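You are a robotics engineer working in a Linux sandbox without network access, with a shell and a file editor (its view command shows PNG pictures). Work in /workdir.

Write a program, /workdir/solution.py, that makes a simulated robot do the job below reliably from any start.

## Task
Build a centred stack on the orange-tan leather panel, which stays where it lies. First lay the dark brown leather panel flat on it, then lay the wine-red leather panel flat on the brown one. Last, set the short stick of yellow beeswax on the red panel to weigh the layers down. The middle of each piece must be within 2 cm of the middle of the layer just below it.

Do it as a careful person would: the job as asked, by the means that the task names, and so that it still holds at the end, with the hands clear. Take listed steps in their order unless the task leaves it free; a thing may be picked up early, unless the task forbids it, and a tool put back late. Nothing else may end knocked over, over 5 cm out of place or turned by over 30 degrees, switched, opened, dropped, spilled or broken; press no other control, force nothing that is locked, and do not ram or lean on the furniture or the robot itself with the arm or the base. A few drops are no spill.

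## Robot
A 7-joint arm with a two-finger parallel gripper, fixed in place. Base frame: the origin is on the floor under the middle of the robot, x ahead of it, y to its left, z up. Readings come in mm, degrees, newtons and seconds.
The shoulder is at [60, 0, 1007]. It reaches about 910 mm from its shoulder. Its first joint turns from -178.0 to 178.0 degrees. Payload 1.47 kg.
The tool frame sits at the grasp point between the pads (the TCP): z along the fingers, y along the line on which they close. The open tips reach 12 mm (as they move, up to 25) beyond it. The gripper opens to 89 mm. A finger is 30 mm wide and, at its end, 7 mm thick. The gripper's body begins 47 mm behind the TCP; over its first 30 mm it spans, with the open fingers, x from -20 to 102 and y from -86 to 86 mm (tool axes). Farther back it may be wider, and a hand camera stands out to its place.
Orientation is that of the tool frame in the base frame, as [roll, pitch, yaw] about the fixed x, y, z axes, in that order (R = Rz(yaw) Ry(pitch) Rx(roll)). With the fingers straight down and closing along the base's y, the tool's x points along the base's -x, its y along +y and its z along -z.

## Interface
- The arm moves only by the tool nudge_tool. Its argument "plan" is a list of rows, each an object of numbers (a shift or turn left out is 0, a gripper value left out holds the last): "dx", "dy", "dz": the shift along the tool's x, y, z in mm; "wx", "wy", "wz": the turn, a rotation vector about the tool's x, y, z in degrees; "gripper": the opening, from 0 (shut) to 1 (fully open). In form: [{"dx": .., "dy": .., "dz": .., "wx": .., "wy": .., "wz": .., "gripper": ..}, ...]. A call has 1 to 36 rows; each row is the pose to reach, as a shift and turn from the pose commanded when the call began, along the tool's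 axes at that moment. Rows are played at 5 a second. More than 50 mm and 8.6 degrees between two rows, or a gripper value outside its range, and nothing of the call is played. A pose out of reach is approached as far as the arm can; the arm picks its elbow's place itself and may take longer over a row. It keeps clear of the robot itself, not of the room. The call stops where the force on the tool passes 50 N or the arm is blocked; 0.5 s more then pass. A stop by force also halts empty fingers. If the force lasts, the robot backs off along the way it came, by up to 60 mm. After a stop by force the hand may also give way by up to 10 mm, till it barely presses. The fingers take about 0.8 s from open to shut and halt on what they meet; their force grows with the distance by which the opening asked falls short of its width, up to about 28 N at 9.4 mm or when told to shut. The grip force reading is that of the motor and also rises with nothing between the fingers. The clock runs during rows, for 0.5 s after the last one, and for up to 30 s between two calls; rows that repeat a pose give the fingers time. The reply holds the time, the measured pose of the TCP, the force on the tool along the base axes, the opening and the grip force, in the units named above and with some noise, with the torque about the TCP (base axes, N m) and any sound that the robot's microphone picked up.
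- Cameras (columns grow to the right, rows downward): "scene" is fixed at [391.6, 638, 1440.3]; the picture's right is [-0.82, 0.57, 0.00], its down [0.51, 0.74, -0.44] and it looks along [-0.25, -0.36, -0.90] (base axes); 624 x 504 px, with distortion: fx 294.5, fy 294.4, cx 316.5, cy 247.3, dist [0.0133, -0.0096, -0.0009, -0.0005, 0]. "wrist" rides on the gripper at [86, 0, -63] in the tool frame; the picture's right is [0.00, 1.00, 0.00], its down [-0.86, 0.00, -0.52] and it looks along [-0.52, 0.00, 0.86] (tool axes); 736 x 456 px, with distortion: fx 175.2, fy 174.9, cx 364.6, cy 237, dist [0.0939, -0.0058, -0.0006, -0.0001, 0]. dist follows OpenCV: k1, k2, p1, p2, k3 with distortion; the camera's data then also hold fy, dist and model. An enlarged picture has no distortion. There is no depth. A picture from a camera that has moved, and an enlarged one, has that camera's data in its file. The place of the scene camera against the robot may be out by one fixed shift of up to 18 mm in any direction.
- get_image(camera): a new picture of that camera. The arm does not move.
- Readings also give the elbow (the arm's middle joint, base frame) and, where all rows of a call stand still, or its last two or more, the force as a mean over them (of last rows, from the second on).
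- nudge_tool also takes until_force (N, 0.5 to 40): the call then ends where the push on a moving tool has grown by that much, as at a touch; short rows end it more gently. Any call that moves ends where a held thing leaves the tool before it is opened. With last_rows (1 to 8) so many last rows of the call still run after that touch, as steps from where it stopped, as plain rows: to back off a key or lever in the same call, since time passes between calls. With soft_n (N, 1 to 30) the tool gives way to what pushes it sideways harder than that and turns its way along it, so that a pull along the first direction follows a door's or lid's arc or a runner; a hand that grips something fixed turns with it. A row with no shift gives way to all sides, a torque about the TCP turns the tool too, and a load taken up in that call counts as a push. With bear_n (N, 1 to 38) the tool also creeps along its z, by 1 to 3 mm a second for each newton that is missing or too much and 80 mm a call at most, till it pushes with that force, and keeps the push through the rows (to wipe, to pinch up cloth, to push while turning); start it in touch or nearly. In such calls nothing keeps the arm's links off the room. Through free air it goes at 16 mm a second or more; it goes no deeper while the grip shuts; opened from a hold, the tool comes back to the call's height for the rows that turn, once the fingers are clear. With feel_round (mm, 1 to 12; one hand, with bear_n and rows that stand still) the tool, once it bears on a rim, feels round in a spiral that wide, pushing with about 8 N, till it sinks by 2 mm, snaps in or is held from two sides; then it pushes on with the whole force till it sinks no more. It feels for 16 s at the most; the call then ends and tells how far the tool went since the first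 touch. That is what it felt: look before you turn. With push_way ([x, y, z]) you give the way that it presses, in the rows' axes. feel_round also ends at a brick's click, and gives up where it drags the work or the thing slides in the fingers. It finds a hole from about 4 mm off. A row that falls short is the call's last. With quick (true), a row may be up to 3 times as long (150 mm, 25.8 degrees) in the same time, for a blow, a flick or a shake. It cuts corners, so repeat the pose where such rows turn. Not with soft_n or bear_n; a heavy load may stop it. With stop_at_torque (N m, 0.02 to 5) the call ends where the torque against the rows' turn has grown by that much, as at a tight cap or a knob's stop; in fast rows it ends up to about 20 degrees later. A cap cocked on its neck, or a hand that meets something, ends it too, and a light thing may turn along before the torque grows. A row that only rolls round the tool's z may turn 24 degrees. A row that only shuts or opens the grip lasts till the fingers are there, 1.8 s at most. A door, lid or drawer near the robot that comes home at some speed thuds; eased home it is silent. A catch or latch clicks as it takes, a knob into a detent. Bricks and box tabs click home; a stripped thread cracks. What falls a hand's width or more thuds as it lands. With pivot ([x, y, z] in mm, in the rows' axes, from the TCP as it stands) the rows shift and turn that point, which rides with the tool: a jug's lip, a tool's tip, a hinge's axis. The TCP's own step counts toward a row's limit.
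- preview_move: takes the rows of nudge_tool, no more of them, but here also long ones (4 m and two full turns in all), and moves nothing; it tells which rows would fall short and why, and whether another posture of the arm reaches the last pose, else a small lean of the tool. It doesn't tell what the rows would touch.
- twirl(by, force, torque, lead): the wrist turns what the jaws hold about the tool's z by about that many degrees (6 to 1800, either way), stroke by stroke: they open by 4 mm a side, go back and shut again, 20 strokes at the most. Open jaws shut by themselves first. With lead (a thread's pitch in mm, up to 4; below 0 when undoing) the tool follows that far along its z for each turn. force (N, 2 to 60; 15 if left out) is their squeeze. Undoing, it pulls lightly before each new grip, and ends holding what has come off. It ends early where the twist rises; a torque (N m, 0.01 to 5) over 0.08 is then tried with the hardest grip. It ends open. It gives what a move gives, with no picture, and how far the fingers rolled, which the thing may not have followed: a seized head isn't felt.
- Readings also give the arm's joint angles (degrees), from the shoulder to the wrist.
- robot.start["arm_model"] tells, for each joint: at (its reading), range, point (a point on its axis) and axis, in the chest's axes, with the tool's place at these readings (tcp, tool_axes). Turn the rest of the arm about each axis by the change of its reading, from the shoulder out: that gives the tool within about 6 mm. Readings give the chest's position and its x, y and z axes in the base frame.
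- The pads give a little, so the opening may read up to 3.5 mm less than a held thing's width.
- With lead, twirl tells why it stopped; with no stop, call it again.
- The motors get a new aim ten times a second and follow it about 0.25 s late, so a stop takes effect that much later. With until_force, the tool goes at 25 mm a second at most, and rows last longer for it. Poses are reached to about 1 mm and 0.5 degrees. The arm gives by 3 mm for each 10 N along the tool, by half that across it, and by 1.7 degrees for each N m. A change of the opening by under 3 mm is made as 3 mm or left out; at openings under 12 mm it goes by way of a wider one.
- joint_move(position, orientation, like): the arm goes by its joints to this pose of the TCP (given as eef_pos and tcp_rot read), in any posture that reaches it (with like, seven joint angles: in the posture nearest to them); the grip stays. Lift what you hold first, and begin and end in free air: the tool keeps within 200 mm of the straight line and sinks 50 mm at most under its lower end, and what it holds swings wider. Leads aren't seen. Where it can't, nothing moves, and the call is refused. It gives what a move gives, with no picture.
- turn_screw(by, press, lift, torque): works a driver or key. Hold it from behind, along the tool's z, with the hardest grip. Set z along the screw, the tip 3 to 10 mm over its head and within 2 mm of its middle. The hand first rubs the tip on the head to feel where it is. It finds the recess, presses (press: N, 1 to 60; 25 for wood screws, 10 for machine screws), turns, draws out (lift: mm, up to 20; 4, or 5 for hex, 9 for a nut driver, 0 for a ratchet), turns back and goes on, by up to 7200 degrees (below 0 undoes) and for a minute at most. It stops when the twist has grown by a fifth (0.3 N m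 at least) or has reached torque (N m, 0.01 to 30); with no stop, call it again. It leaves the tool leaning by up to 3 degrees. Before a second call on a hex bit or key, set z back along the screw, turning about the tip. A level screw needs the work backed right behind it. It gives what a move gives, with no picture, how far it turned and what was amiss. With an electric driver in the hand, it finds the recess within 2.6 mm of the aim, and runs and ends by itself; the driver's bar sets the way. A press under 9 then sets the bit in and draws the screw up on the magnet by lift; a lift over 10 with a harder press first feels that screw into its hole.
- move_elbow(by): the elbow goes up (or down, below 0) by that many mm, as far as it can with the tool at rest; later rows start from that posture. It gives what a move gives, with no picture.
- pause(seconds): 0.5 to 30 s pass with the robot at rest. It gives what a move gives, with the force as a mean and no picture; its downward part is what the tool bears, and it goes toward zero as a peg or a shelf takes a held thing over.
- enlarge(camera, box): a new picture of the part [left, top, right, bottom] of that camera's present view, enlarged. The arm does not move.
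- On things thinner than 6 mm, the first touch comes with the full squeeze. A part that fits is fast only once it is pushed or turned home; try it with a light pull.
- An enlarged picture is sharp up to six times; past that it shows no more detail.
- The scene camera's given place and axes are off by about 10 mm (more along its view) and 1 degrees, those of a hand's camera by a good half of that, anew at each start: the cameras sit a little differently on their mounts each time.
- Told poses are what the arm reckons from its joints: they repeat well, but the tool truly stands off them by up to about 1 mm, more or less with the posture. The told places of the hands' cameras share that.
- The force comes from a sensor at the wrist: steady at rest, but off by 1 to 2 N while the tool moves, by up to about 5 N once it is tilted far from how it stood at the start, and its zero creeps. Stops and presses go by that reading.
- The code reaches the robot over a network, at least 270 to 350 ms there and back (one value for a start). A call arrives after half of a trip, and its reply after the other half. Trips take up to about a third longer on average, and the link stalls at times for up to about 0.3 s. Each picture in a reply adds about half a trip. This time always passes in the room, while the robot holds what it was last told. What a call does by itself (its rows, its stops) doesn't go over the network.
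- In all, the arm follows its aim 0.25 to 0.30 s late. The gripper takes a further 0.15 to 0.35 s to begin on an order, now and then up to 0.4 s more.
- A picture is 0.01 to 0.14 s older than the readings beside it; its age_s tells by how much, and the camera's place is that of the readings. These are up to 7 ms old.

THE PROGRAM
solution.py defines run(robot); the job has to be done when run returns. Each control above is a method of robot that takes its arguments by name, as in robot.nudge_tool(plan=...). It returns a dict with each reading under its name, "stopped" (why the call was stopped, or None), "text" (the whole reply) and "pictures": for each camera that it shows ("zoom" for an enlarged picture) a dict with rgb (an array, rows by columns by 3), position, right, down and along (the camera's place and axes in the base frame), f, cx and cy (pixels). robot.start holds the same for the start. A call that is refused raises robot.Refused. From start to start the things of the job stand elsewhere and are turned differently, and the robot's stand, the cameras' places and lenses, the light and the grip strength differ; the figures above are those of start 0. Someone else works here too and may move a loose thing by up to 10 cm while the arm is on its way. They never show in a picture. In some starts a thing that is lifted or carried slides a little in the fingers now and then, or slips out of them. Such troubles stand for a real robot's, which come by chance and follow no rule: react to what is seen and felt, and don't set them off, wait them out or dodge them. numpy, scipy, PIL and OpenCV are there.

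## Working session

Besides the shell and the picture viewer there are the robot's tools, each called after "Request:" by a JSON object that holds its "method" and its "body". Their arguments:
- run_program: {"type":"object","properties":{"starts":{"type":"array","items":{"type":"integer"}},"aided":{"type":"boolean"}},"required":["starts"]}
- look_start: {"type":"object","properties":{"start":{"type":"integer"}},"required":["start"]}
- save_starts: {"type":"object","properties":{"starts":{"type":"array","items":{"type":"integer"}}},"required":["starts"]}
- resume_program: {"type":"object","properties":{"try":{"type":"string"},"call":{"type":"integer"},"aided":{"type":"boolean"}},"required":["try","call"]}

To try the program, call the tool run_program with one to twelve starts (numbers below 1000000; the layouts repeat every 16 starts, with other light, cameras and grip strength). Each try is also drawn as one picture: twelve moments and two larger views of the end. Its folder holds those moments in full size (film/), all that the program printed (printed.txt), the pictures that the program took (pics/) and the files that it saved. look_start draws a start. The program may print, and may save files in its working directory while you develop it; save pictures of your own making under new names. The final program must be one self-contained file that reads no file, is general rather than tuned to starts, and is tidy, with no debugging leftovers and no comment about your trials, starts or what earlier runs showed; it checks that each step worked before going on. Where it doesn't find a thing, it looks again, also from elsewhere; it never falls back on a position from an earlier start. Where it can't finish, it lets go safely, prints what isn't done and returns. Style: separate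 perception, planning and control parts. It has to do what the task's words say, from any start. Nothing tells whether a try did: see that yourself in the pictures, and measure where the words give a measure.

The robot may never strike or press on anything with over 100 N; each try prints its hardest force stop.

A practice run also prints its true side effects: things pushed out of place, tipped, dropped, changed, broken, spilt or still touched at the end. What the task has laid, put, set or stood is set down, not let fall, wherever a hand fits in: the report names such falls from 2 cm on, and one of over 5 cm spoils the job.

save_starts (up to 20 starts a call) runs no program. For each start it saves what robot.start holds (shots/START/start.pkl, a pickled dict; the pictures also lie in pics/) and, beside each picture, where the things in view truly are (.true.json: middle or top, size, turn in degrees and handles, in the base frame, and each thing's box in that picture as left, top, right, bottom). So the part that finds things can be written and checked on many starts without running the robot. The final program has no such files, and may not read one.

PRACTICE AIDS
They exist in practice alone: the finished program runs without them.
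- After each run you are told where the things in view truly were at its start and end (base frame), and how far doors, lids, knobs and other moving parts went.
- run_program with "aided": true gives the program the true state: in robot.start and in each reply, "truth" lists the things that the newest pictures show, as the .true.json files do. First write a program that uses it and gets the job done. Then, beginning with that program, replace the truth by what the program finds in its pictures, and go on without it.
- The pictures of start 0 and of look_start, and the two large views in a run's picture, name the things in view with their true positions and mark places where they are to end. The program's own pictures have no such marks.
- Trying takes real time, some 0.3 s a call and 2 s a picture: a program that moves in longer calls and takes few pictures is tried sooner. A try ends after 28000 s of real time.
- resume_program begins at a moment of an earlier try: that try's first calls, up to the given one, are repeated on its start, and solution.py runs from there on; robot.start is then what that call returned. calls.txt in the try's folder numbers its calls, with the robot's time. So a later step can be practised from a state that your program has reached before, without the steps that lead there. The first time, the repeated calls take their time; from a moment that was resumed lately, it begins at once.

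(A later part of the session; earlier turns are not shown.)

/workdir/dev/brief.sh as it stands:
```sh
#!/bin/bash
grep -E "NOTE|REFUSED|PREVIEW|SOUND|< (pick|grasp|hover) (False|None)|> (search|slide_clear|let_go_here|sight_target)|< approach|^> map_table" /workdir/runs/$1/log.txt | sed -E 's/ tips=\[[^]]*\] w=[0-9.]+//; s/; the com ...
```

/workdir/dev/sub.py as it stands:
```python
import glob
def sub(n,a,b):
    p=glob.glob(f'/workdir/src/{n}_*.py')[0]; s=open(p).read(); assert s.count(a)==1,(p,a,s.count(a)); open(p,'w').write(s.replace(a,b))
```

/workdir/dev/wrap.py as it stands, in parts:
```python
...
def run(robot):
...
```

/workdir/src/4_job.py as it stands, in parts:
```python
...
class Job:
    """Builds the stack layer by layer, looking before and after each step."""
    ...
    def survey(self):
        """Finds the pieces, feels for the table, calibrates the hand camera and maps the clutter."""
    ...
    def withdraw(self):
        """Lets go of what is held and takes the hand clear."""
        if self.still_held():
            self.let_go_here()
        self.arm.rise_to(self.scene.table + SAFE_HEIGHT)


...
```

```bash
cd /workdir && cat src/4_job.py; cat build.sh; cat dev/last.sh
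```

```text
# ======================================================================================
# The job
# ======================================================================================

class Job:
    """Builds the stack layer by layer, looking before and after each step."""
    CENTRED = 11.0     # a layer that is farther off than this is laid again
    MOST_MOVES = 20

    def __init__(self, robot):
        self.arm = Arm(robot)
        self.reach = self.arm.reach
        self.scene = Scene()
        self.first_views = [View(robot.start["pictures"]["scene"]),
                            View(robot.start["pictures"]["wrist"], self.arm.pose, self.arm.opening)]
        self.centre = None
        self.held = None   # kind and grip
        self.map_is_stale = False
        self.failed_grips = {kind: [] for kind in LAYERS}

    def run(self):
        self.survey()
        for _ in range(self.MOST_MOVES):
            if not self.unbuilt():
                return
            if self.map_is_stale:
                self.map_table(self.look_round(self.centre))
            self.next_move()
        if self.unbuilt():
            raise Stuck("too many tries")

    def unbuilt(self):
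        """The layers from the lowest one that is not centred on the one below it."""
        pieces = self.scene.pieces
        for level, (below, kind) in enumerate(zip(LAYERS, LAYERS[1:]), 1):
            if (kind not in pieces or below not in pieces or pieces[kind] not in self.scene.laid_after(below)
                    or gap(pieces[kind].base, pieces[below].base) > self.CENTRED):
                return LAYERS[level:]
        return ()

    def next_move(self):
        """Lays the next layer, or first clears away what lies on it or on the layer below."""
        kind = self.unbuilt()[0]
        below = LAYERS[LAYERS.index(kind) - 1]
        on_top = self.scene.lying_on(kind) + self.scene.lying_on(below)
        in_the_way = [piece for piece in self.scene.others(kind) if piece in on_top]
        if in_the_way:
            self.transfer(in_the_way[-1].kind, None)
        else:
            self.transfer(kind, below)

    # ---- looking

    def look(self):
        return self.arm.look(self.scene.mount)

    def go_high(self, pose):
        self.arm.rise_to(self.scene.table + SAFE_HEIGHT)
        return self.arm.swing(pose)

    def look_from(self, pose):
        self.go_high(pose)
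        return self.look()

    def look_round(self, centre):
        return [self.look_from(pose) for pose in self.reach.views_round(centre)]

    def spot(self, views, kind):
        """Strong sightings of a kind anywhere on the table within the arm's reach."""
        shoulder = self.reach.shoulder
        found = [find(view, kind, self.scene.table, shoulder, 870.0) for view in views]
        return [s for s in found if s is not None and s.strong and 250 < gap(s.piece.base, shoulder) < 870]

    def spot_all(self, views):
        found = {kind: most_seen(self.spot(views, kind)) for kind in LAYERS}
        return {kind: sighting.piece for kind, sighting in found.items() if sighting is not None}

    def search_points(self):
        """Points of the table's level all round the arm, the nearest to the hand first."""
        azimuth = self.reach.azimuth(self.arm.pose.position)
        ring = sorted(range(-135, 136, 45), key=lambda angle: abs(angle - azimuth))
        foot = np.array([*self.reach.shoulder[:2], self.scene.table])
        return [foot + 580 * heading(angle) for angle in ring]

    def survey(self):
        """Finds the pieces, feels for the table, calibrates the hand camera and maps the clutter."""
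        views = list(self.first_views)
        pieces = self.spot_all(views)
        hints = [middle_of(pieces.values())] if pieces else []
        for point in hints + self.search_points():
            if len(pieces) == len(LAYERS):
                break
            views.append(self.look_from(self.reach.viewpoint(point + UP * 200, 0, 12)))
            pieces = {**pieces, **self.spot_all(views[-1:])}
        if not pieces:
            raise Stuck("none of the pieces is to be seen")
        self.centre = middle_of(pieces.values())
        self.scene.pieces = pieces
        views = self.look_round(self.centre)
        self.fit_to(views)
        self.feel_for_table()
        self.fit_to(views)
        for kind in LAYERS:
            if kind not in self.scene.pieces:
                self.scene.pieces[kind] = Piece(kind, self.centre, 0.0)
                self.search(kind)
                self.map_is_stale = True

    def fit_to(self, views):
        panels = [s for kind in LAYERS if kind.flat for s in self.spot(views, kind)]
        if len(panels) < 4:
            raise Stuck("too few views of the panels to calibrate the hand camera")
        self.scene.mount, misfit = calibrate(panels)
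        if misfit > 1.5:
            raise Stuck("the views of the panels don't agree")
        for view in views:
            view.set_mount(self.scene.mount)
        pieces = {**self.scene.pieces, **self.spot_all(views)}
        self.scene.pieces = {kind: pieces[kind].at_height(self.scene.table) for kind in LAYERS if kind in pieces}
        self.map_table(views)

    def map_table(self, views):
        self.scene.clutter = Clutter(views, self.scene.pieces.values(), self.centre, self.scene.table)
        self.map_is_stale = False

    def feel_for_table(self):
        arm, scene = self.arm, self.scene
        for _ in range(3):
            pose = touch_pose(scene, self.reach, self.centre)
            if pose is None:
                break
            self.reach_down_to(pose)
            self.refresh(self.look())
            if not collides(scene, hand_at(pose, FEELING_OPENING), None) and arm.touch_down(pose.shifted(-UP * 40)):
                scene.table = self.centre[2] = arm.tips[2]
                arm.rise_to(scene.table + SAFE_HEIGHT)
                return
        raise Stuck("the table could not be felt")

    def reach_down_to(self, pose):
        """Brings the nearly shut fingers to just over a pose."""
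        self.go_high(self.reach.brought_in(pose.shifted(UP * SAFE_HEIGHT), 10))
        self.arm.move(pose.shifted(UP * 65), FEELING_OPENING)
        self.arm.lower_gently(pose.shifted(UP * 10))

    def search(self, kind):
        """Looks for a piece from more and more places until it is clearly seen."""
        scene = self.scene
        last = scene.pieces[kind].at_height(scene.table).base
        poses = [self.reach.viewpoint(last + UP * 150, twist, 10) for twist in (0, 60, -60)]
        poses += self.reach.views_round(last)
        poses += [self.reach.viewpoint(point + UP * 200, 0, 12) for point in self.search_points()]
        for tried, pose in enumerate(poses, 1):
            view = self.look_from(pose)
            sighting = scene.track(view, kind, radius=450.0)
            if sighting is not None and (sighting.strong or (tried > 3 and sighting.pinned and sighting.score > 0.3)):
                scene.note(sighting.piece)
                return
        raise Stuck(f"the {kind.name} is nowhere to be seen")

    def refresh(self, view, held=None):
        """Notes what the view clearly shows of the pieces that have moved, and of the clutter."""
        scene = self.scene
        for kind in reversed(list(scene.pieces)):
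            sighting = scene.track(view, kind, held)
            if sighting is not None and sighting.strong and gap(sighting.piece.base, scene.pieces[kind].base) > 6:
                scene.note(sighting.piece)
        shown = list(scene.pieces.values()) + ([] if held is None else [held])
        under_hand = np.array([*self.arm.tips[:2], scene.table])
        self.map_is_stale |= scene.clutter.is_outdated(view, shown, under_hand)

    def inspect(self, kind):
        """Measures where a piece has come to lie, and where the layers under it are."""
        scene = self.scene
        self.arm.rise_to(scene.table + SAFE_HEIGHT)
        view = self.look()
        sighting = scene.track(view, kind)
        if sighting is not None and sighting.strong:
            scene.note(sighting.piece)
        else:
            self.search(kind)
            view = self.look()
        for lower in reversed([other for other in scene.pieces if other != kind and scene.lying_on(other)]):
            sighting = scene.track(view, lower)
            if sighting is not None and sighting.pinned:
                scene.note(sighting.piece)
            elif scene.has_moved(view, lower):
                self.search(lower)
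        self.refresh(view)

    # ---- handling

    def goal_for(self, kind, below):
        """Where a piece is to lie: centred on the layer below or, with none, on a free spot."""
        if below is not None:
            layer = self.scene.pieces[below]
            return Piece(kind, layer.at_height(layer.top).base, layer.yaw)
        goal = free_place(self.scene, self.reach, self.scene.pieces.get(kind) or self.in_hand())
        if goal is None:
            raise Stuck(f"there is no free spot for the {kind.name}")
        return goal

    def in_hand(self):
        kind, grip = self.held
        return grip.piece_at(self.arm.pose, kind)

    def transfer(self, kind, below):
        grip = self.approach(kind, below)
        if grip is None or not self.pick(kind, grip):
            return
        if not self.deliver(below) and self.still_held():
            self.deliver(None)
        if self.held is not None:
            self.let_go_here()
        self.inspect(kind)

    def approach(self, kind, below):
        """Brings the open hand over the piece as it lies now; gives the grip, or None."""
        scene, failed = self.scene, self.failed_grips[kind]
        for _ in range(4):
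            piece = scene.pieces[kind]
            grip = best_grip(scene, self.reach, piece, self.goal_for(kind, below), failed)
            if grip is None or len(failed) >= (2 if kind.flat else 4):
                self.slide_clear(kind)
                return None
            pose = grip.pose(piece.at_height(scene.table), grip.opening)
            self.go_high(self.reach.brought_in(pose.shifted(UP * SAFE_HEIGHT), 10))
            points = hand_at(pose, grip.opening)
            height = max(65.0, np.max(scene.height(points, 20, ()) - points[:, 2]) + 15)
            self.arm.move(self.reach.brought_in(pose.shifted(UP * height)), grip.opening)
            view = self.look()
            self.refresh(view)
            sighting = scene.track(view, kind)
            if sighting is not None and sighting.strong:
                scene.note(sighting.piece)
            elif scene.has_moved(view, kind, by=10.0):
                self.search(kind)
            now = scene.pieces[kind]
            if gap(now.base, piece.base) < 5 and abs(wrap(now.yaw - piece.yaw, 180)) < 5:
                scene.note(replace(now, yaw=piece.yaw + wrap(now.yaw - piece.yaw, 180)))
                return grip
        return None

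    def pick(self, kind, grip):
        """Lowers the fingers to both sides of the piece and shuts them; tells whether it is held."""
        arm, scene = self.arm, self.scene
        piece = scene.pieces[kind]
        pose = grip.pose(piece, grip.opening)
        ready = pose.shifted(UP * (piece.top + 8 - pose.tips(grip.opening)[2]))
        arm.move(self.reach.brought_in(ready.shifted(UP * (arm.pose.position[2] - ready.position[2]))))
        arrived = arm.lower_gently(ready)
        if scene.has_moved(self.look(), kind, by=4.0 if kind.flat else 7.0):
            arm.rise_to(scene.table + SAFE_HEIGHT)
            self.search(kind)
            if gap(scene.pieces[kind].base, piece.base) > 4:
                return False
            arrived = False
        if arrived and self.grasp(piece, grip, pose):
            self.held = (kind, replace(grip, aside=0.0))
            del scene.pieces[kind]
            self.failed_grips[kind].clear()
            return True
        self.failed_grips[kind].append((pose.tips(grip.opening), pose.yaw))
        arm.rise_to(scene.table + SAFE_HEIGHT)
        return False

    def grasp(self, piece, grip, pose):
        """A panel on the table is pinched with the tips on the table, other pieces just over their support."""
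        arm = self.arm
        if piece.kind.flat:
            arm.touch_down(pose.shifted(UP * (-4.0 if piece.base[2] < self.scene.table + 1 else 1.0)))
            deep_enough = arm.tips[2] < piece.base[2] + 2.2
        else:
            arm.lower_gently(pose)
            deep_enough = arm.tips[2] < piece.top - 6
        if deep_enough and not arm.pinch(grip.span):
            arm.set_opening(grip.opening)
            return False
        return deep_enough

    def still_held(self):
        """Whether the piece is between the pads; one that has slipped out is noted under the hand."""
        if self.held is not None and not self.arm.holds(self.held[1].span):
            self.scene.lay(self.in_hand())
            self.held = None
        return self.held is not None

    def follow_slide(self, view):
        """Measures where the piece sits between the pads, as it may have slid."""
        (kind, grip), expected = self.held, self.in_hand()
        sighting = find(view, kind, expected.base[2], expected.base, 90.0, (), expected)
        if sighting is not None and sighting.pinned and sighting.score > 0.4:
            slide, yaw = sighting.piece.base - expected.base, self.arm.pose.yaw
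            if abs(slide @ heading(yaw + 90)) < 5 and abs(wrap(sighting.piece.yaw - expected.yaw, 180)) < 8:
                self.held = (kind, replace(grip, ahead=grip.ahead - slide @ heading(yaw)))

    def carry_to(self, pose, lowest):
        """Carries the piece to above a pose; tells whether it arrived there, still held."""
        arm, scene, (kind, grip) = self.arm, self.scene, self.held
        lowest = max(lowest, 75.0) if self.map_is_stale else lowest
        route = carry_route(scene, self.reach, grip, kind, arm.pose, pose, lowest)
        poses = arm.line_to(route[0], 15.0) + route[1:]
        if not (arm.can_follow(poses) and arm.follow(poses)) and self.still_held():
            high = UP * (scene.table + SAFE_HEIGHT - route[-1].tips(grip.span)[2])
            arm.rise_to(scene.table + SAFE_HEIGHT)
            if self.still_held() and arm.swing(self.reach.brought_in(route[-1].shifted(high), 10)):
                arm.move(route[-1], step=20.0)
        return self.still_held() and arm.is_at(route[-1])

    def setting(self, goal):
        """The hand's pose that sets the held piece at the goal, or None."""
        grip = self.held[1]
        _, piece = best_setting(self.scene, self.reach, grip, self.arm.pose, goal)
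        return None if piece is None else grip.pose(piece, grip.span)

    def sight_target(self, below):
        """Takes the held piece aside, so that the layer below shows past it, and measures that layer."""
        scene, (kind, grip) = self.scene, self.held
        for choice, height in ((0, 30), (1, 30), (2, 30), (0, 90), (1, 90)):
            pose = self.setting(self.goal_for(kind, below))
            if pose is None or not self.carry_to(sighting_stops(scene, self.reach, grip, kind, pose)[choice], height):
                return False
            view = self.look()
            self.follow_slide(view)
            self.refresh(view, self.in_hand())
            sighting = scene.track(view, below, self.in_hand())
            if sighting is not None and sighting.pinned and sighting.score > 0.25:
                scene.note(sighting.piece)
                return True
        return False

    def deliver(self, below):
        """Carries the held piece to its goal and sets it down; tells whether that was done."""
        arm, scene, kind = self.arm, self.scene, self.held[0]
        for _ in range(3):
            goal = self.goal_for(kind, below)
            pose = self.setting(goal)
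            if pose is None or not self.carry_to(pose, 30.0):
                return False
            pose = self.hover(goal, below)
            if pose is not None:
                arm.touch_down(pose.shifted(UP * (scene.table - goal.base[2] - 8)))
                if self.still_held() and (below is None or -2.5 < self.in_hand().base[2] - goal.base[2] < 25):
                    self.release()
                    return True
            if not self.still_held():
                return False
            if below is not None and not (self.sight_target(below) and self.unbuilt()[0] == kind):
                return False
        return False

    def hover(self, goal, below):
        """Lowers the piece to just over its goal; gives the pose to set it, or None if things changed."""
        for _ in range(3):
            pose = self.setting(goal)
            if pose is None or abs(wrap(pose.yaw - self.arm.pose.yaw)) > 15:
                return None
            self.arm.lower_gently(pose.shifted(UP * 10))
            if not self.still_held():
                return None
            view = self.look()
            self.follow_slide(view)
            if below is not None and self.scene.has_moved(view, below, self.in_hand(), by=8.0):
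                return None
            if gap(self.in_hand().base, goal.base) < 3:
                break
        return self.arm.pose.shifted(UP * (goal.base[2] - self.in_hand().base[2]))

    def release(self):
        self.scene.lay(self.in_hand())
        self.arm.set_opening(self.held[1].span + 9)
        self.held = None

    def let_go_here(self):
        """Sets the held piece down on whatever is under it."""
        arm = self.arm
        floor = arm.pose.shifted(UP * (self.scene.table - self.in_hand().base[2]))
        arm.lower_gently(floor.shifted(UP * 10))
        arm.touch_down(floor.shifted(-UP * 8))
        self.release()

    def slide_clear(self, kind):
        """Slides a piece that can't be gripped where it lies to a free spot, with the finger tips on its top."""
        arm, scene = self.arm, self.scene
        piece = scene.pieces[kind]
        there = free_place(scene, self.reach, piece, sliding=True)
        pose = sliding_pose(scene, self.reach, piece)
        if there is None or pose is None:
            raise Stuck(f"the {kind.name} can't be gripped where it lies")
        self.reach_down_to(pose)
        if not scene.has_moved(self.look(), kind, by=15.0) and arm.touch_down(pose.shifted(-UP * 3)):
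            arm.move(arm.pose.shifted((there.base - piece.base) * [1, 1, 0]), step=5.0, bear_n=4)
            scene.note(there)
        self.failed_grips[kind].clear()
        self.inspect(kind)

    def withdraw(self):
        """Lets go of what is held and takes the hand clear."""
        if self.still_held():
            self.let_go_here()
        self.arm.rise_to(self.scene.table + SAFE_HEIGHT)


def middle_of(pieces):
    """The middle of the box round the pieces."""
    bases = np.array([piece.base for piece in pieces])
    return (bases.min(axis=0) + bases.max(axis=0)) / 2


def run(robot):
    job = Job(robot)
    try:
        job.run()
    except (Stuck, robot.Refused) as reason:
        print(f"Stopped: {reason}.")
    job.withdraw()
    unbuilt = job.unbuilt()
    if unbuilt:
        print("Not done: laying the " + ", the ".join(kind.name for kind in unbuilt) + ".")
        return
    pieces = job.scene.pieces
    for below, kind in zip(LAYERS, LAYERS[1:]):
        print(f"The {kind.name} lies {gap(pieces[kind].base, pieces[below].base):.0f} mm "
              f"off the middle of the {below.name}.")
#!/bin/bash
cd /workdir; cat src/0_head.py src/1_perception.py src/2_planning.py src/3_control.py src/4_job.py > dev/sol.py
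if [ "$1" = dev ]; then cat dev/sol.py dev/wrap.py > solution.py; else cp dev/sol.py solution.py; fi
python3 -c "import runpy; runpy.run_path('solution.py')"; wc -l solution.py
#!/bin/bash
cd /workdir; n=$(ls runs | tail -1 | cut -c1-3); for d in runs/${n}_*; do echo -n "== $(basename $d): "; dev/brief.sh $(basename $d); done
```

```bash
cd /workdir && python3 - <<'EOF'
import sys
sys.path.insert(0,'dev')
from sub import sub
sub(4, '''    job = Job(robot)
    try:
        job.run()
    except (Stuck, robot.Refused) as reason:
        print(f"Stopped: {reason}.")
    job.withdraw()
''', '''    job = Job(robot)
    for step in (job.build, job.withdraw):
        try:
            step()
        except (Stuck, robot.Refused) as reason:
            print(f"Stopped: {reason}.")
''')
sub(4, '''    def run(self):
        self.survey()''', '''    def build(self):
        self.survey()''')
EOF
cat dev/wrap.py; cat dev/brief.sh; ./build.sh dev
```

```text
# ---- dev logging
import pickle as _pk, sys as _sys, time as _time, traceback as _tb
_run=run
def _short(x):
    if isinstance(x,Piece): return f"{x.kind.name[:3]}({x.base[0]:.1f},{x.base[1]:.1f},{x.base[2]:.1f},{x.yaw:.0f})"
    if isinstance(x,Kind): return x.name[:3]
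    if isinstance(x,Pose): return f"P({x.position[0]:.0f},{x.position[1]:.0f},{x.position[2]:.0f},{x.yaw:.0f},{x.lean:.0f})"
    if isinstance(x,Grip): return f"G(t{x.turn} s{x.span} a{x.ahead:.1f} b{x.aside} o{x.opening} l{x.lean})"
    if isinstance(x,View): return 'view'
    if isinstance(x,(list,tuple)): return '['+','.join(map(_short,x[:4]))+']'
    if isinstance(x,float): return f"{x:.1f}"
    return str(x)
def run(robot):
    log=open('log.txt','w'); views=[]; st={'d':0,'t':0,'job':None}
    def P(*a): print('  '*st['d']+' '.join(map(str,a)),file=log,flush=True)
    def trace(cls,names):
        for n in names:
            def mk(f,n):
                def g(self,*a,**k):
                    if cls is Job: st['job']=self
                    P('>',n,*map(_short,a)); st['d']+=1
                    try: r=f(self,*a,**k)
                    finally: st['d']-=1
                    if r is not None or cls is Job:
                        j=st['job']; P('<',n,_short(r),f"t={st['t']} tips={np.round(j.arm.tips,1).tolist()} w={j.arm.opening}", *( [_short(p) for p in j.scene.pieces.values()]+[j.map_is_stale] if n in('survey','inspect','search','approach','sight_target') else []), _short(j.held[1]) if j.held and n in('sight_target','hover') else '')
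                    return r
                return g
            setattr(cls,n,mk(getattr(cls,n),n))
    trace(Job,['survey','feel_for_table','search','inspect','approach','pick','grasp','sight_target','deliver','hover','carry_to','let_go_here','slide_clear','map_table'])
    trace(Arm,['touch_down'])
    class R:
        Refused=robot.Refused; start=robot.start
        def __getattr__(s,n):
            def f(**k):
                try: r=getattr(robot,n)(**k)
                except robot.Refused as e: P('REFUSED',n,e); raise
                st['t']=r.get('t',st['t'])
                if n=='preview_move' and r.get('would fall short'): P('PREVIEW',r['text'][:200])
                if 'out of reach' in r['text'] or (r.get('stopped') and 'as much as was asked' not in r['stopped']): P('NOTE',n,(r.get('stopped') or r['text'].split('out of reach')[1])[:160],r.get('joint angles'))
                if 'sound' in r['text'] or 'thud' in r['text']: P('SOUND',[l for l in r['text'].split('\n') if 'sound' in l or 'thud' in l])
                if n=='get_image' and k['camera']=='wrist':
                    j=st['job']; tr=r.get('truth') or []
                    views.append(dict(pic=r['pictures']['wrist'],pose=(j.arm.pose.position,j.arm.pose.yaw,j.arm.pose.lean),w=j.arm.opening,truth=tr,mount=j.scene.mount,t=st['t']))
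                    P('look',len(views)-1,'q',[round(q) for q in j.arm.joints],*[(t['name'][0],*map(int,t['centre']),int(t['yaw']))+((t['tilt'],) if t['tilt'] else ()) for t in tr if 'panel' in t['name'] and t['yaw'] not in(-137,178) or 'wax' in t['name']])
                return r
            return f
    try: _run(R())
    finally:
        j=st['job']; _pk.dump((views,j.scene.clutter and j.scene.clutter.heights),open('views.pkl','wb'))
#!/bin/bash
grep -E "NOTE|REFUSED|PREVIEW|SOUND|< (pick|grasp|hover) (False|None)|> (search|slide_clear|let_go_here|sight_target)|< approach|^> map_table" /workdir/runs/$1/log.txt | sed -E 's/ tips=\[[^]]*\] w=[0-9.]+//; s/; the commanded pose.*//; s/(ora|bro|red|bee)\([^)]*\) //g; s/NOTE nudge_tool stopped in row [0-9]+: the held thing left the tool/SLIP/; s/ False$//; s/^ *//; s/< approach /A/' | cut -c1-170 | tr '\n' ';'; echo
1438 solution.py
```

Request:
{"method": "run_program", "body": {"starts": [104,105,106,107,108,109,110,111], "aided": true}}

```text
start 104: the program ran to its end; ended at 158 s after 84 calls; force stops 0; side effects: none; picture: runs/017_start104/film.png
truly, at the start (base frame, mm): stiff leather panel middle [201.0, 632.0, 761.0], turned -139.0 degrees; stiff leather panel middle [77.0, 565.0, 761.0], turned -96.0 degrees; stiff leather panel middle [427.0, 450.0, 761.0], turned -130.0 degrees; beeswax block middle [168.0, 413.0, 770.0], turned 2.0 degrees; felt dauber middle [148.0, 326.0, 787.0], turned -135.0 degrees; nail brush middle [240.0, 234.0, 777.0], turned -45.0 degrees; stiff leather panel middle [346.0, 411.0, 761.0], turned -137.0 degrees
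truly, at the end (base frame, mm): stiff leather panel middle [77.0, 568.0, 764.0], turned -96.0 degrees; stiff leather panel middle [77.0, 565.0, 761.0], turned -96.0 degrees; stiff leather panel middle [75.0, 568.0, 767.0], turned -97.0 degrees; beeswax block middle [75.0, 571.0, 779.0], turned -8.0 degrees; felt dauber middle [148.0, 326.0, 787.0], turned -135.0 degrees; zip tape middle [295.0, 707.0, 762.0], turned to 0.0 degrees (shut 0.0, open 100.0); zip pull middle [305.0, 697.0, 765.0], turned to -0.0 degrees (shut 0.0, open 165.0); zip tape middle [336.0, 662.0, 761.0], turned to 0.0 degrees (shut 0.0, open 100.0); zip tape middle [301.0, 746.0, 764.0], turned to 0.0 degrees (shut 0.0, open 100.0); zip tape middle [349.0, 696.0, 763.0], turned to -0.1 degrees (shut 0.0, open 100.0); zip tape middle [373.0, 615.0, 762.0], turned to -0.0 degrees (shut 0.0, open 100.0); zip pull middle [304.0, 777.0, 765.0], turned to -0.0 degrees (shut 0.0, open 165.0); zip tape middle [322.0, 760.0, 763.0], turned to -0.0 degrees (shut 0.0, open 100.0); stiff leather panel middle [346.0, 411.0, 761.0], turned -137.0 degrees; zip tape middle [362.0, 714.0, 762.0], turned to 0.0 degrees (shut 0.0, open 100.0); fine metal zip middle [393.0, 652.0, 764.0], turned -135.0 degrees
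truly, parts that move: zip tape turns from 0 (shut) to 100 (open) degrees: 0 at the start, 0 to 0 on the way, 0 at the end; zip tape turns from 0 (shut) to 100 (open) degrees: -0 at the start, -0 to -0 on the way, -0 at the end; zip pull turns from 0 (shut) to 165 (open) degrees: -0 at the start, -0 to -0 on the way, -0 at the end; zip tape turns from 0 (shut) to 100 (open) degrees: 0 at the start, 0 to 0 on the way, 0 at the end; zip tape turns from 0 (shut) to 100 (open) degrees: -0 at the start, -0.1 to -0 on the way, -0.1 at the end; zip tape turns from 0 (shut) to 100 (open) degrees: -0 at the start, -0 to -0 on the way, -0 at the end; zip tape turns from 0 (shut) to 100 (open) degrees: 0 at the start, 0 to 0 on the way, 0 at the end; zip tape turns from 0 (shut) to 100 (open) degrees: -0.1 at the start, -0.1 to -0.1 on the way, -0.1 at the end
The brown panel lies 2 mm off the middle of the orange panel.
The red panel lies 1 mm off the middle of the brown panel.
The beeswax lies 2 mm off the middle of the red panel.

start 105: the program ran to its end; ended at 148 s after 73 calls; force stops 0; side effects: none; picture: runs/017_start105/film.png
truly, at the start (base frame, mm): stiff leather panel middle [-16.0, 610.0, 761.0], turned -139.0 degrees; stiff leather panel middle [425.0, 576.0, 761.0], turned -133.0 degrees; stiff leather panel middle [230.0, 675.0, 761.0], turned -130.0 degrees; beeswax block middle [118.0, 753.0, 770.0], turned 169.0 degrees; felt dauber middle [139.0, 476.0, 787.0], turned -135.0 degrees; nail brush middle [231.0, 384.0, 777.0], turned -45.0 degrees; empty bobbin middle [369.0, 409.0, 766.0], turned -55.0 degrees; stiff leather panel middle [337.0, 561.0, 761.0], turned -137.0 degrees; empty bobbin middle [404.0, 444.0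, 766.0], turned -95.0 degrees; empty bobbin middle [440.0, 480.0, 766.0], turned -135.0 degrees; job card middle [462.0, 361.0, 761.0], turned -131.0 degrees; zip tape middle [447.0, 664.0, 762.0], turned to 0.0 degrees (shut 0.0, open 100.0); two-way coil zip middle [408.0, 709.0, 764.0], turned -135.0 degrees; ink pad middle [450.0, 207.0, 768.0], turned -135.0 degrees; zip tape middle [485.0, 619.0, 762.0], turned to -0.0 degrees (shut 0.0, open 100.0); zip tape middle [373.0, 757.0, 762.0], turned to -0.0 degrees (shut 0.0, open 100.0)
truly, at the end (base frame, mm): stiff leather panel middle [424.0, 577.0, 764.0], turned 47.0 degrees; stiff leather panel middle [425.0, 576.0, 761.0], turned -133.0 degrees; stiff leather panel middle [423.0, 577.0, 767.0], turned -133.0 degrees; beeswax block middle [423.0, 578.0, 779.0], turned 138.0 degrees; zip tape middle [485.0, 619.0, 762.0], turned to -0.0 degrees (shut 0.0, open 100.0); zip tape middle [447.0, 664.0, 762.0], turned to 0.0 degrees (shut 0.0, open 100.0); stiff leather panel middle [337.0, 561.0, 761.0], turned -137.0 degrees; empty bobbin middle [440.0, 480.0, 766.0], turned -135.0 degrees; zip tape middle [526.0, 570.0, 763.0], turned to -0.0 degrees (shut 0.0, open 100.0); gold-toothed zip middle [491.0, 658.0, 762.0], turned -135.0 degrees; lower zip slider middle [528.0, 569.0, 762.0], slid to -0.0 (shut 0.0, open 344.0); lower zip pull middle [533.0, 563.0, 765.0], turned to -0.0 degrees (shut 0.0, open 165.0); zip tape middle [537.0, 609.0, 762.0], turned to 0.0 degrees (shut 0.0, open 100.0); zip tape middle [452.0, 701.0, 761.0], turned to 0.0 degrees (shut 0.0, open 100.0); zip slider middle [445.0, 704.0, 762.0], slid to 0.0 (shut 0.0, open 103.0); zip pull middle [441.0, 710.0, 765.0], turned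 to -0.0 degrees (shut 0.0, open 165.0)
truly, parts that move: zip tape turns from 0 (shut) to 100 (open) degrees: 0 at the start, 0 to 0 on the way, 0 at the end; zip tape turns from 0 (shut) to 100 (open) degrees: -0 at the start, -0 to -0 on the way, -0 at the end; zip tape turns from 0 (shut) to 100 (open) degrees: -0 at the start, -0 to -0 on the way, -0 at the end; zip tape turns from 0 (shut) to 100 (open) degrees: 0 at the start, 0 to 0 on the way, 0 at the end; zip pull turns from 0 (shut) to 165 (open) degrees: -0 at the start, -0 to -0 on the way, -0 at the end; zip slider slides from 0 (shut) to 312 (open) mm: -0 at the start, -0 to -0 on the way, -0 at the end; zip tape turns from 0 (shut) to 100 (open) degrees: 0 at the start, 0 to 0 on the way, 0 at the end; zip tape turns from 0 (shut) to 100 (open) degrees: -0 at the start, -0 to -0 on the way, -0 at the end
The brown panel lies 1 mm off the middle of the orange panel.
The red panel lies 1 mm off the middle of the brown panel.
The beeswax lies 1 mm off the middle of the red panel.

start 106: the program ran to its end; ended at 153 s after 81 calls; force stops 0; side effects: none; picture: runs/017_start106/film.png
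truly, at the start (base frame, mm): stiff leather panel middle [277.0, 608.0, 761.0], turned -139.0 degrees; stiff leather panel middle [171.0, 669.0, 761.0], turned -35.0 degrees; stiff leather panel middle [267.0, 471.0, 761.0], turned -130.0 degrees; beeswax block middle [66.0, 619.0, 770.0], turned 95.0 degrees; felt dauber middle [204.0, 412.0, 787.0], turned -135.0 degrees
truly, at the end (base frame, mm): stiff leather panel middle [170.0, 669.0, 764.0], turned 145.0 degrees; stiff leather panel middle [171.0, 670.0, 767.0], turned 145.0 degrees; beeswax block middle [171.0, 670.0, 779.0], turned 55.0 degrees; zip tape middle [330.0, 813.0, 762.0], turned to 0.0 degrees (shut 0.0, open 100.0); zip tape middle [371.0, 768.0, 761.0], turned to 0.0 degrees (shut 0.0, open 100.0); zip tape middle [408.0, 721.0, 762.0], turned to -0.0 degrees (shut 0.0, open 100.0); zip tape middle [337.0, 852.0, 764.0], turned to 0.0 degrees (shut 0.0, open 100.0); zip tape middle [384.0, 803.0, 763.0], turned to -0.0 degrees (shut 0.0, open 100.0); felt dauber middle [204.0, 412.0, 787.0], turned -135.0 degrees; fine metal zip middle [428.0, 758.0, 764.0], turned -135.0 degrees; zip tape middle [357.0, 866.0, 763.0], turned to -0.0 degrees (shut 0.0, open 100.0); zip tape middle [397.0, 820.0, 762.0], turned to 0.0 degrees (shut 0.0, open 100.0); two-way coil zip middle [443.0, 674.0, 764.0], turned -135.0 degrees; zip tape middle [401.0, 840.0, 761.0], turned to 0.1 degrees (shut 0.0, open 100.0); zip tape middle [438.0, 774.0, 762.0], turned to -0.0 degrees (shut 0.0, open 100.0); zip tape middle [364.0, 883.0, 761.0], turned to -0.0 degrees (shut 0.0, open 100.0)
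truly, parts that move: zip tape turns from 0 (shut) to 100 (open) degrees: 0 at the start, 0 to 0 on the way, 0 at the end; zip tape turns from 0 (shut) to 100 (open) degrees: 0 at the start, 0 to 0 on the way, 0 at the end; zip tape turns from 0 (shut) to 100 (open) degrees: -0 at the start, -0 to -0 on the way, -0 at the end; zip tape turns from 0 (shut) to 100 (open) degrees: -0 at the start, -0 to -0 on the way, -0 at the end; zip tape turns from 0 (shut) to 100 (open) degrees: 0 at the start, 0 to 0 on the way, 0 at the end; zip tape turns from 0 (shut) to 100 (open) degrees: 0 at the start, 0 to 0 on the way, 0 at the end; zip tape turns from 0 (shut) to 100 (open) degrees: -0.1 at the start, -0.1 to -0.1 on the way, -0.1 at the end; zip tape turns from 0 (shut) to 100 (open) degrees: -0 at the start, -0 to -0 on the way, -0 at the end
The brown panel lies 1 mm off the middle of the orange panel.
The red panel lies 1 mm off the middle of the brown panel.
The beeswax lies 1 mm off the middle of the red panel.

start 107: the program ran to its end; ended at 134 s after 72 calls; force stops 0; side effects: none; picture: runs/017_start107/film.png
truly, at the start (base frame, mm): stiff leather panel middle [131.0, 593.0, 761.0], turned -139.0 degrees; stiff leather panel middle [175.0, 665.0, 761.0], turned 43.0 degrees; stiff leather panel middle [230.0, 460.0, 761.0], turned -130.0 degrees; beeswax block middle [13.0, 494.0, 770.0], turned -70.0 degrees; felt dauber middle [88.0, 456.0, 787.0], turned -135.0 degrees; nail brush middle [180.0, 364.0, 777.0], turned -45.0 degrees; empty bobbin middle [318.0, 389.0, 766.0], turned -55.0 degrees
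truly, at the end (base frame, mm): stiff leather panel middle [175.0, 667.0, 764.0], turned -136.0 degrees; stiff leather panel middle [175.0, 665.0, 761.0], turned 43.0 degrees; stiff leather panel middle [175.0, 666.0, 767.0], turned -137.0 degrees; beeswax block middle [174.0, 667.0, 779.0], turned -47.0 degrees; stiff leather panel middle [286.0, 541.0, 761.0], turned -137.0 degrees; zip tape middle [330.0, 742.0, 762.0], turned to 0.0 degrees (shut 0.0, open 100.0); zip slider middle [333.0, 740.0, 762.0], slid to -0.0 (shut 0.0, open 312.0); zip pull middle [341.0, 732.0, 765.0], turned to -0.0 degrees (shut 0.0, open 165.0); zip tape middle [337.0, 781.0, 764.0], turned to 0.0 degrees (shut 0.0, open 100.0); zip tape middle [371.0, 697.0, 761.0], turned to 0.0 degrees (shut 0.0, open 100.0); felt dauber middle [88.0, 456.0, 787.0], turned -135.0 degrees; zip pull middle [339.0, 812.0, 765.0], turned to -0.0 degrees (shut 0.0, open 165.0); zip tape middle [384.0, 732.0, 763.0], turned to -0.0 degrees (shut 0.0, open 100.0); zip slider middle [346.0, 804.0, 762.0], slid to -0.0 (shut 0.0, open 364.0); zip tape middle [357.0, 795.0, 763.0], turned to -0.0 degrees (shut 0.0, open 100.0); zip tape middle [408.0, 651.0, 762.0], turned to -0.0 degrees (shut 0.0, open 100.0)
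truly, parts that move: zip tape turns from 0 (shut) to 100 (open) degrees: 0 at the start, 0 to 0 on the way, 0 at the end; zip tape turns from 0 (shut) to 100 (open) degrees: 0 at the start, 0 to 0 on the way, 0 at the end; zip tape turns from 0 (shut) to 100 (open) degrees: 0 at the start, 0 to 0 on the way, 0 at the end; zip tape turns from 0 (shut) to 100 (open) degrees: -0 at the start, -0 to -0 on the way, -0 at the end; zip tape turns from 0 (shut) to 100 (open) degrees: -0 at the start, -0 to -0 on the way, -0 at the end; zip tape turns from 0 (shut) to 100 (open) degrees: -0 at the start, -0 to -0 on the way, -0 at the end; zip tape turns from 0 (shut) to 100 (open) degrees: 0 at the start, 0 to 0 on the way, 0 at the end; zip slider slides from 0 (shut) to 312 (open) mm: -0 at the start, -0 to -0 on the way, -0 at the end
The brown panel lies 0 mm off the middle of the orange panel.
The red panel lies 0 mm off the middle of the brown panel.
The beeswax lies 1 mm off the middle of the red panel.

start 108: the program ran to its end; ended at 141 s after 72 calls; force stops 0; side effects: none; picture: runs/017_start108/film.png
truly, at the start (base frame, mm): stiff leather panel middle [100.0, 617.0, 761.0], turned -139.0 degrees; stiff leather panel middle [197.0, 462.0, 761.0], turned -20.0 degrees; stiff leather panel middle [281.0, 361.0, 761.0], turned -130.0 degrees; beeswax block middle [68.0, 372.0, 770.0], turned 41.0 degrees; felt dauber middle [139.0, 334.0, 787.0], turned -135.0 degrees; nail brush middle [231.0, 243.0, 777.0], turned -45.0 degrees; stiff leather panel middle [337.0, 419.0, 761.0], turned -137.0 degrees; empty bobbin middle [369.0, 267.0, 766.0], turned -55.0 degrees; empty bobbin middle [404.0, 303.0, 766.0], turned -95.0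 degrees; empty bobbin middle [440.0, 338.0, 766.0], turned -135.0 degrees; zip tape middle [449.0, 513.0, 762.0], turned to -0.0 degrees (shut 0.0, open 100.0); job card middle [462.0, 220.0, 761.0], turned -131.0 degrees; zip tape middle [411.0, 558.0, 762.0], turned to 0.0 degrees (shut 0.0, open 100.0); zip tape middle [491.0, 464.0, 763.0], turned to -0.0 degrees (shut 0.0, open 100.0); two-way coil zip middle [373.0, 603.0, 764.0], turned -135.0 degrees; gold-toothed zip middle [456.0, 552.0, 762.0], turned -135.0 degrees
truly, at the end (base frame, mm): stiff leather panel middle [196.0, 462.0, 764.0], turned 160.0 degrees; stiff leather panel middle [198.0, 463.0, 767.0], turned 160.0 degrees; beeswax block middle [198.0, 464.0, 779.0], turned 70.0 degrees; felt dauber middle [139.0, 334.0, 787.0], turned -135.0 degrees; stiff leather panel middle [337.0, 419.0, 761.0], turned -137.0 degrees; nail brush middle [231.0, 243.0, 777.0], turned -45.0 degrees; two-way coil zip middle [373.0, 603.0, 764.0], turned -135.0 degrees; zip tape middle [411.0, 558.0, 762.0], turned to 0.0 degrees (shut 0.0, open 100.0); zip tape middle [337.0, 651.0, 762.0], turned to -0.0 degrees (shut 0.0, open 100.0); zip slider middle [410.0, 598.0, 762.0], slid to 0.0 (shut 0.0, open 103.0); zip tape middle [416.0, 595.0, 761.0], turned to 0.0 degrees (shut 0.0, open 100.0); zip tape middle [300.0, 697.0, 761.0], turned to 0.0 degrees (shut 0.0, open 100.0); zip tape middle [449.0, 513.0, 762.0], turned to -0.0 degrees (shut 0.0, open 100.0); empty bobbin middle [369.0, 267.0, 766.0], turned -55.0 degrees; empty bobbin middle [404.0, 303.0, 766.0], turned -95.0 degrees; zip tape middle [393.0, 637.0, 765.0], turned to -0.1 degrees (shut 0.0, open 100.0)
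truly, parts that move: zip tape turns from 0 (shut) to 100 (open) degrees: -0 at the start, -0 to -0 on the way, -0 at the end; zip tape turns from 0 (shut) to 100 (open) degrees: 0 at the start, 0 to 0 on the way, 0 at the end; zip tape turns from 0 (shut) to 100 (open) degrees: -0 at the start, -0 to -0 on the way, -0 at the end; zip tape turns from 0 (shut) to 100 (open) degrees: -0 at the start, -0 to -0 on the way, -0 at the end; zip tape turns from 0 (shut) to 100 (open) degrees: 0 at the start, 0 to 0 on the way, 0 at the end; zip pull turns from 0 (shut) to 165 (open) degrees: -0 at the start, -0 to -0 on the way, -0 at the end; zip slider slides from 0 (shut) to 312 (open) mm: -0 at the start, -0 to -0 on the way, -0 at the end; zip tape turns from 0 (shut) to 100 (open) degrees: 0 at the start, 0 to 0 on the way, 0 at the end
The brown panel lies 0 mm off the middle of the orange panel.
The red panel lies 1 mm off the middle of the brown panel.
The beeswax lies 1 mm off the middle of the red panel.

start 109: the program ran to its end; ended at 163 s after 85 calls; force stops 0; side effects: none; picture: runs/017_start109/film.png
truly, at the start (base frame, mm): stiff leather panel middle [435.0, 440.0, 761.0], turned 176.0 degrees; stiff leather panel middle [602.0, 412.0, 761.0], turned 90.0 degrees; stiff leather panel middle [430.0, 300.0, 761.0], turned -175.0 degrees; beeswax block middle [335.0, 470.0, 770.0], turned -100.0 degrees; felt dauber middle [335.0, 360.0, 787.0], turned 180.0 degrees; nail brush middle [335.0, 230.0, 777.0], turned -90.0 degrees
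truly, at the end (base frame, mm): stiff leather panel middle [603.0, 411.0, 764.0], turned 89.0 degrees; stiff leather panel middle [602.0, 412.0, 761.0], turned 90.0 degrees; stiff leather panel middle [604.0, 410.0, 767.0], turned 90.0 degrees; beeswax block middle [607.0, 408.0, 779.0], turned 179.0 degrees; zip pull middle [709.0, 376.0, 765.0], turned to -0.0 degrees (shut 0.0, open 165.0); zip tape middle [709.0, 391.0, 762.0], turned to 0.0 degrees (shut 0.0, open 100.0); zip slider middle [709.0, 388.0, 762.0], slid to -0.0 (shut 0.0, open 312.0); zip tape middle [706.0, 330.0, 761.0], turned to 0.0 degrees (shut 0.0, open 100.0); zip tape middle [741.0, 414.0, 764.0], turned to 0.0 degrees (shut 0.0, open 100.0); stiff leather panel middle [535.0, 280.0, 761.0], turned 178.0 degrees; zip tape middle [739.0, 346.0, 763.0], turned to -0.0 degrees (shut 0.0, open 100.0); zip pull middle [764.0, 434.0, 765.0], turned to -0.0 degrees (shut 0.0, open 165.0); zip slider middle [763.0, 424.0, 762.0], slid to -0.0 (shut 0.0, open 364.0); zip tape middle [765.0, 409.0, 763.0], turned to -0.0 degrees (shut 0.0, open 100.0); zip tape middle [699.0, 271.0, 762.0], turned to -0.0 degrees (shut 0.0, open 100.0); zip tape middle [761.0, 349.0, 762.0], turned to 0.0 degrees (shut 0.0, open 100.0)
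truly, parts that move: zip tape turns from 0 (shut) to 100 (open) degrees: 0 at the start, 0 to 0 on the way, 0 at the end; zip pull turns from 0 (shut) to 165 (open) degrees: -0 at the start, -0 to -0 on the way, -0 at the end; zip slider slides from 0 (shut) to 312 (open) mm: -0 at the start, -0 to -0 on the way, -0 at the end; zip tape turns from 0 (shut) to 100 (open) degrees: 0 at the start, 0 to 0 on the way, 0 at the end; zip tape turns from 0 (shut) to 100 (open) degrees: 0 at the start, 0 to 0 on the way, 0 at the end; zip tape turns from 0 (shut) to 100 (open) degrees: -0 at the start, -0 to -0 on the way, -0 at the end; zip tape turns from 0 (shut) to 100 (open) degrees: -0 at the start, -0 to -0 on the way, -0 at the end; zip pull turns from 0 (shut) to 165 (open) degrees: -0 at the start, -0 to -0 on the way, -0 at the end
The brown panel lies 1 mm off the middle of the orange panel.
The red panel lies 1 mm off the middle of the brown panel.
The beeswax lies 3 mm off the middle of the red panel.

start 110: the program ran to its end; ended at 156 s after 81 calls; force stops 0; side effects: none; picture: runs/017_start110/film.png
truly, at the start (base frame, mm): stiff leather panel middle [525.0, 379.0, 761.0], turned 176.0 degrees; stiff leather panel middle [633.0, 387.0, 761.0], turned -26.0 degrees; stiff leather panel middle [484.0, 219.0, 761.0], turned -175.0 degrees; beeswax block middle [357.0, 379.0, 770.0], turned 145.0 degrees; felt dauber middle [385.0, 313.0, 787.0], turned 180.0 degrees; nail brush middle [385.0, 183.0, 777.0], turned -90.0 degrees; empty bobbin middle [500.0, 103.0, 766.0], turned -100.0 degrees; stiff leather panel middle [585.0, 233.0, 761.0], turned 178.0 degrees
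truly, at the end (base frame, mm): stiff leather panel middle [633.0, 387.0, 764.0], turned 153.0 degrees; stiff leather panel middle [633.0, 387.0, 761.0], turned -26.0 degrees; stiff leather panel middle [633.0, 388.0, 767.0], turned 153.0 degrees; beeswax block middle [637.0, 387.0, 779.0], turned 73.0 degrees; zip tape middle [759.0, 341.0, 762.0], turned to 0.0 degrees (shut 0.0, open 100.0); zip slider middle [759.0, 338.0, 762.0], slid to -0.0 (shut 0.0, open 312.0); zip pull middle [759.0, 326.0, 765.0], turned to -0.0 degrees (shut 0.0, open 165.0); zip tape middle [791.0, 364.0, 764.0], turned to 0.0 degrees (shut 0.0, open 100.0); stiff leather panel middle [585.0, 233.0, 761.0], turned 178.0 degrees; zip tape middle [756.0, 280.0, 761.0], turned to 0.0 degrees (shut 0.0, open 100.0); zip tape middle [815.0, 359.0, 763.0], turned to -0.0 degrees (shut 0.0, open 100.0); zip tape middle [811.0, 299.0, 762.0], turned to 0.0 degrees (shut 0.0, open 100.0); zip tape middle [832.0, 367.0, 761.0], turned to -0.0 degrees (shut 0.0, open 100.0); zip tape middle [749.0, 221.0, 762.0], turned to -0.0 degrees (shut 0.0, open 100.0); zip tape middle [849.0, 356.0, 763.0], turned to 0.4 degrees (shut 0.0, open 100.0); zip tape middle [840.0, 290.0, 762.0], turned to -0.5 degrees (shut 0.0, open 100.0)
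truly, parts that move: zip tape turns from 0 (shut) to 100 (open) degrees: 0 at the start, 0 to 0 on the way, 0 at the end; zip tape turns from 0 (shut) to 100 (open) degrees: 0 at the start, 0 to 0 on the way, 0 at the end; zip tape turns from 0 (shut) to 100 (open) degrees: -0 at the start, -0 to -0 on the way, -0 at the end; zip tape turns from 0 (shut) to 100 (open) degrees: -0 at the start, -0 to -0 on the way, -0 at the end; zip tape turns from 0 (shut) to 100 (open) degrees: 0 at the start, 0 to 0 on the way, 0 at the end; zip pull turns from 0 (shut) to 165 (open) degrees: -0 at the start, -0 to -0 on the way, -0 at the end; zip slider slides from 0 (shut) to 312 (open) mm: -0 at the start, -0 to -0 on the way, -0 at the end; zip tape turns from 0 (shut) to 100 (open) degrees: 0 at the start, 0 to 0 on the way, 0 at the end
The brown panel lies 0 mm off the middle of the orange panel.
The red panel lies 1 mm off the middle of the brown panel.
The beeswax lies 2 mm off the middle of the red panel.

start 111: the program ran to its end; ended at 141 s after 74 calls; force stops 0; side effects: none; picture: runs/017_start111/film.png
truly, at the start (base frame, mm): stiff leather panel middle [165.0, 664.0, 761.0], turned -139.0 degrees; stiff leather panel middle [206.0, 735.0, 761.0], turned -141.0 degrees; stiff leather panel middle [184.0, 379.0, 761.0], turned -130.0 degrees; beeswax block middle [3.0, 518.0, 770.0], turned 15.0 degrees; felt dauber middle [149.0, 517.0, 787.0], turned -135.0 degrees; nail brush middle [241.0, 425.0, 777.0], turned -45.0 degrees; empty bobbin middle [379.0, 450.0, 766.0], turned -55.0 degrees
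truly, at the end (base frame, mm): stiff leather panel middle [204.0, 736.0, 761.0], turned -143.0 degrees; stiff leather panel middle [205.0, 737.0, 767.0], turned -141.0 degrees; beeswax block middle [206.0, 740.0, 779.0], turned 108.0 degrees; zip tape middle [295.0, 778.0, 762.0], turned to 0.0 degrees (shut 0.0, open 100.0); zip slider middle [298.0, 776.0, 762.0], slid to -0.0 (shut 0.0, open 312.0); zip pull middle [305.0, 768.0, 765.0], turned to -0.0 degrees (shut 0.0, open 165.0); zip tape middle [301.0, 817.0, 764.0], turned to 0.0 degrees (shut 0.0, open 100.0); zip tape middle [336.0, 733.0, 761.0], turned to 0.0 degrees (shut 0.0, open 100.0); zip pull middle [303.0, 848.0, 765.0], turned to -0.0 degrees (shut 0.0, open 165.0); zip slider middle [311.0, 839.0, 762.0], slid to -0.0 (shut 0.0, open 364.0); zip tape middle [322.0, 831.0, 763.0], turned to -0.0 degrees (shut 0.0, open 100.0); zip tape middle [349.0, 767.0, 763.0], turned to -0.0 degrees (shut 0.0, open 100.0); zip pull middle [305.0, 873.0, 765.0], turned to -0.0 degrees (shut 0.0, open 165.0); zip slider middle [315.0, 862.0, 762.0], slid to 0.0 (shut 0.0, open 403.0); zip tape middle [361.0, 785.0, 762.0], turned to 0.0 degrees (shut 0.0, open 100.0); zip tape middle [328.0, 847.0, 761.0], turned to -0.0 degrees (shut 0.0, open 100.0)
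truly, parts that move: zip pull turns from 0 (shut) to 165 (open) degrees: -0 at the start, -0 to -0 on the way, -0 at the end; zip tape turns from 0 (shut) to 100 (open) degrees: 0 at the start, 0 to 0 on the way, 0 at the end; zip tape turns from 0 (shut) to 100 (open) degrees: 0 at the start, 0 to 0 on the way, 0 at the end; zip tape turns from 0 (shut) to 100 (open) degrees: -0 at the start, -0 to -0 on the way, -0 at the end; zip tape turns from 0 (shut) to 100 (open) degrees: 0 at the start, 0 to 0 on the way, 0 at the end; zip tape turns from 0 (shut) to 100 (open) degrees: -0 at the start, -0 to -0 on the way, -0 at the end; zip slider slides from 0 (shut) to 312 (open) mm: -0 at the start, -0 to -0 on the way, -0 at the end; zip tape turns from 0 (shut) to 100 (open) degrees: 0 at the start, 0 to 0 on the way, 0 at the end
The brown panel lies 0 mm off the middle of the orange panel.
The red panel lies 1 mm off the middle of the brown panel.
The beeswax lies 2 mm off the middle of the red panel.
```

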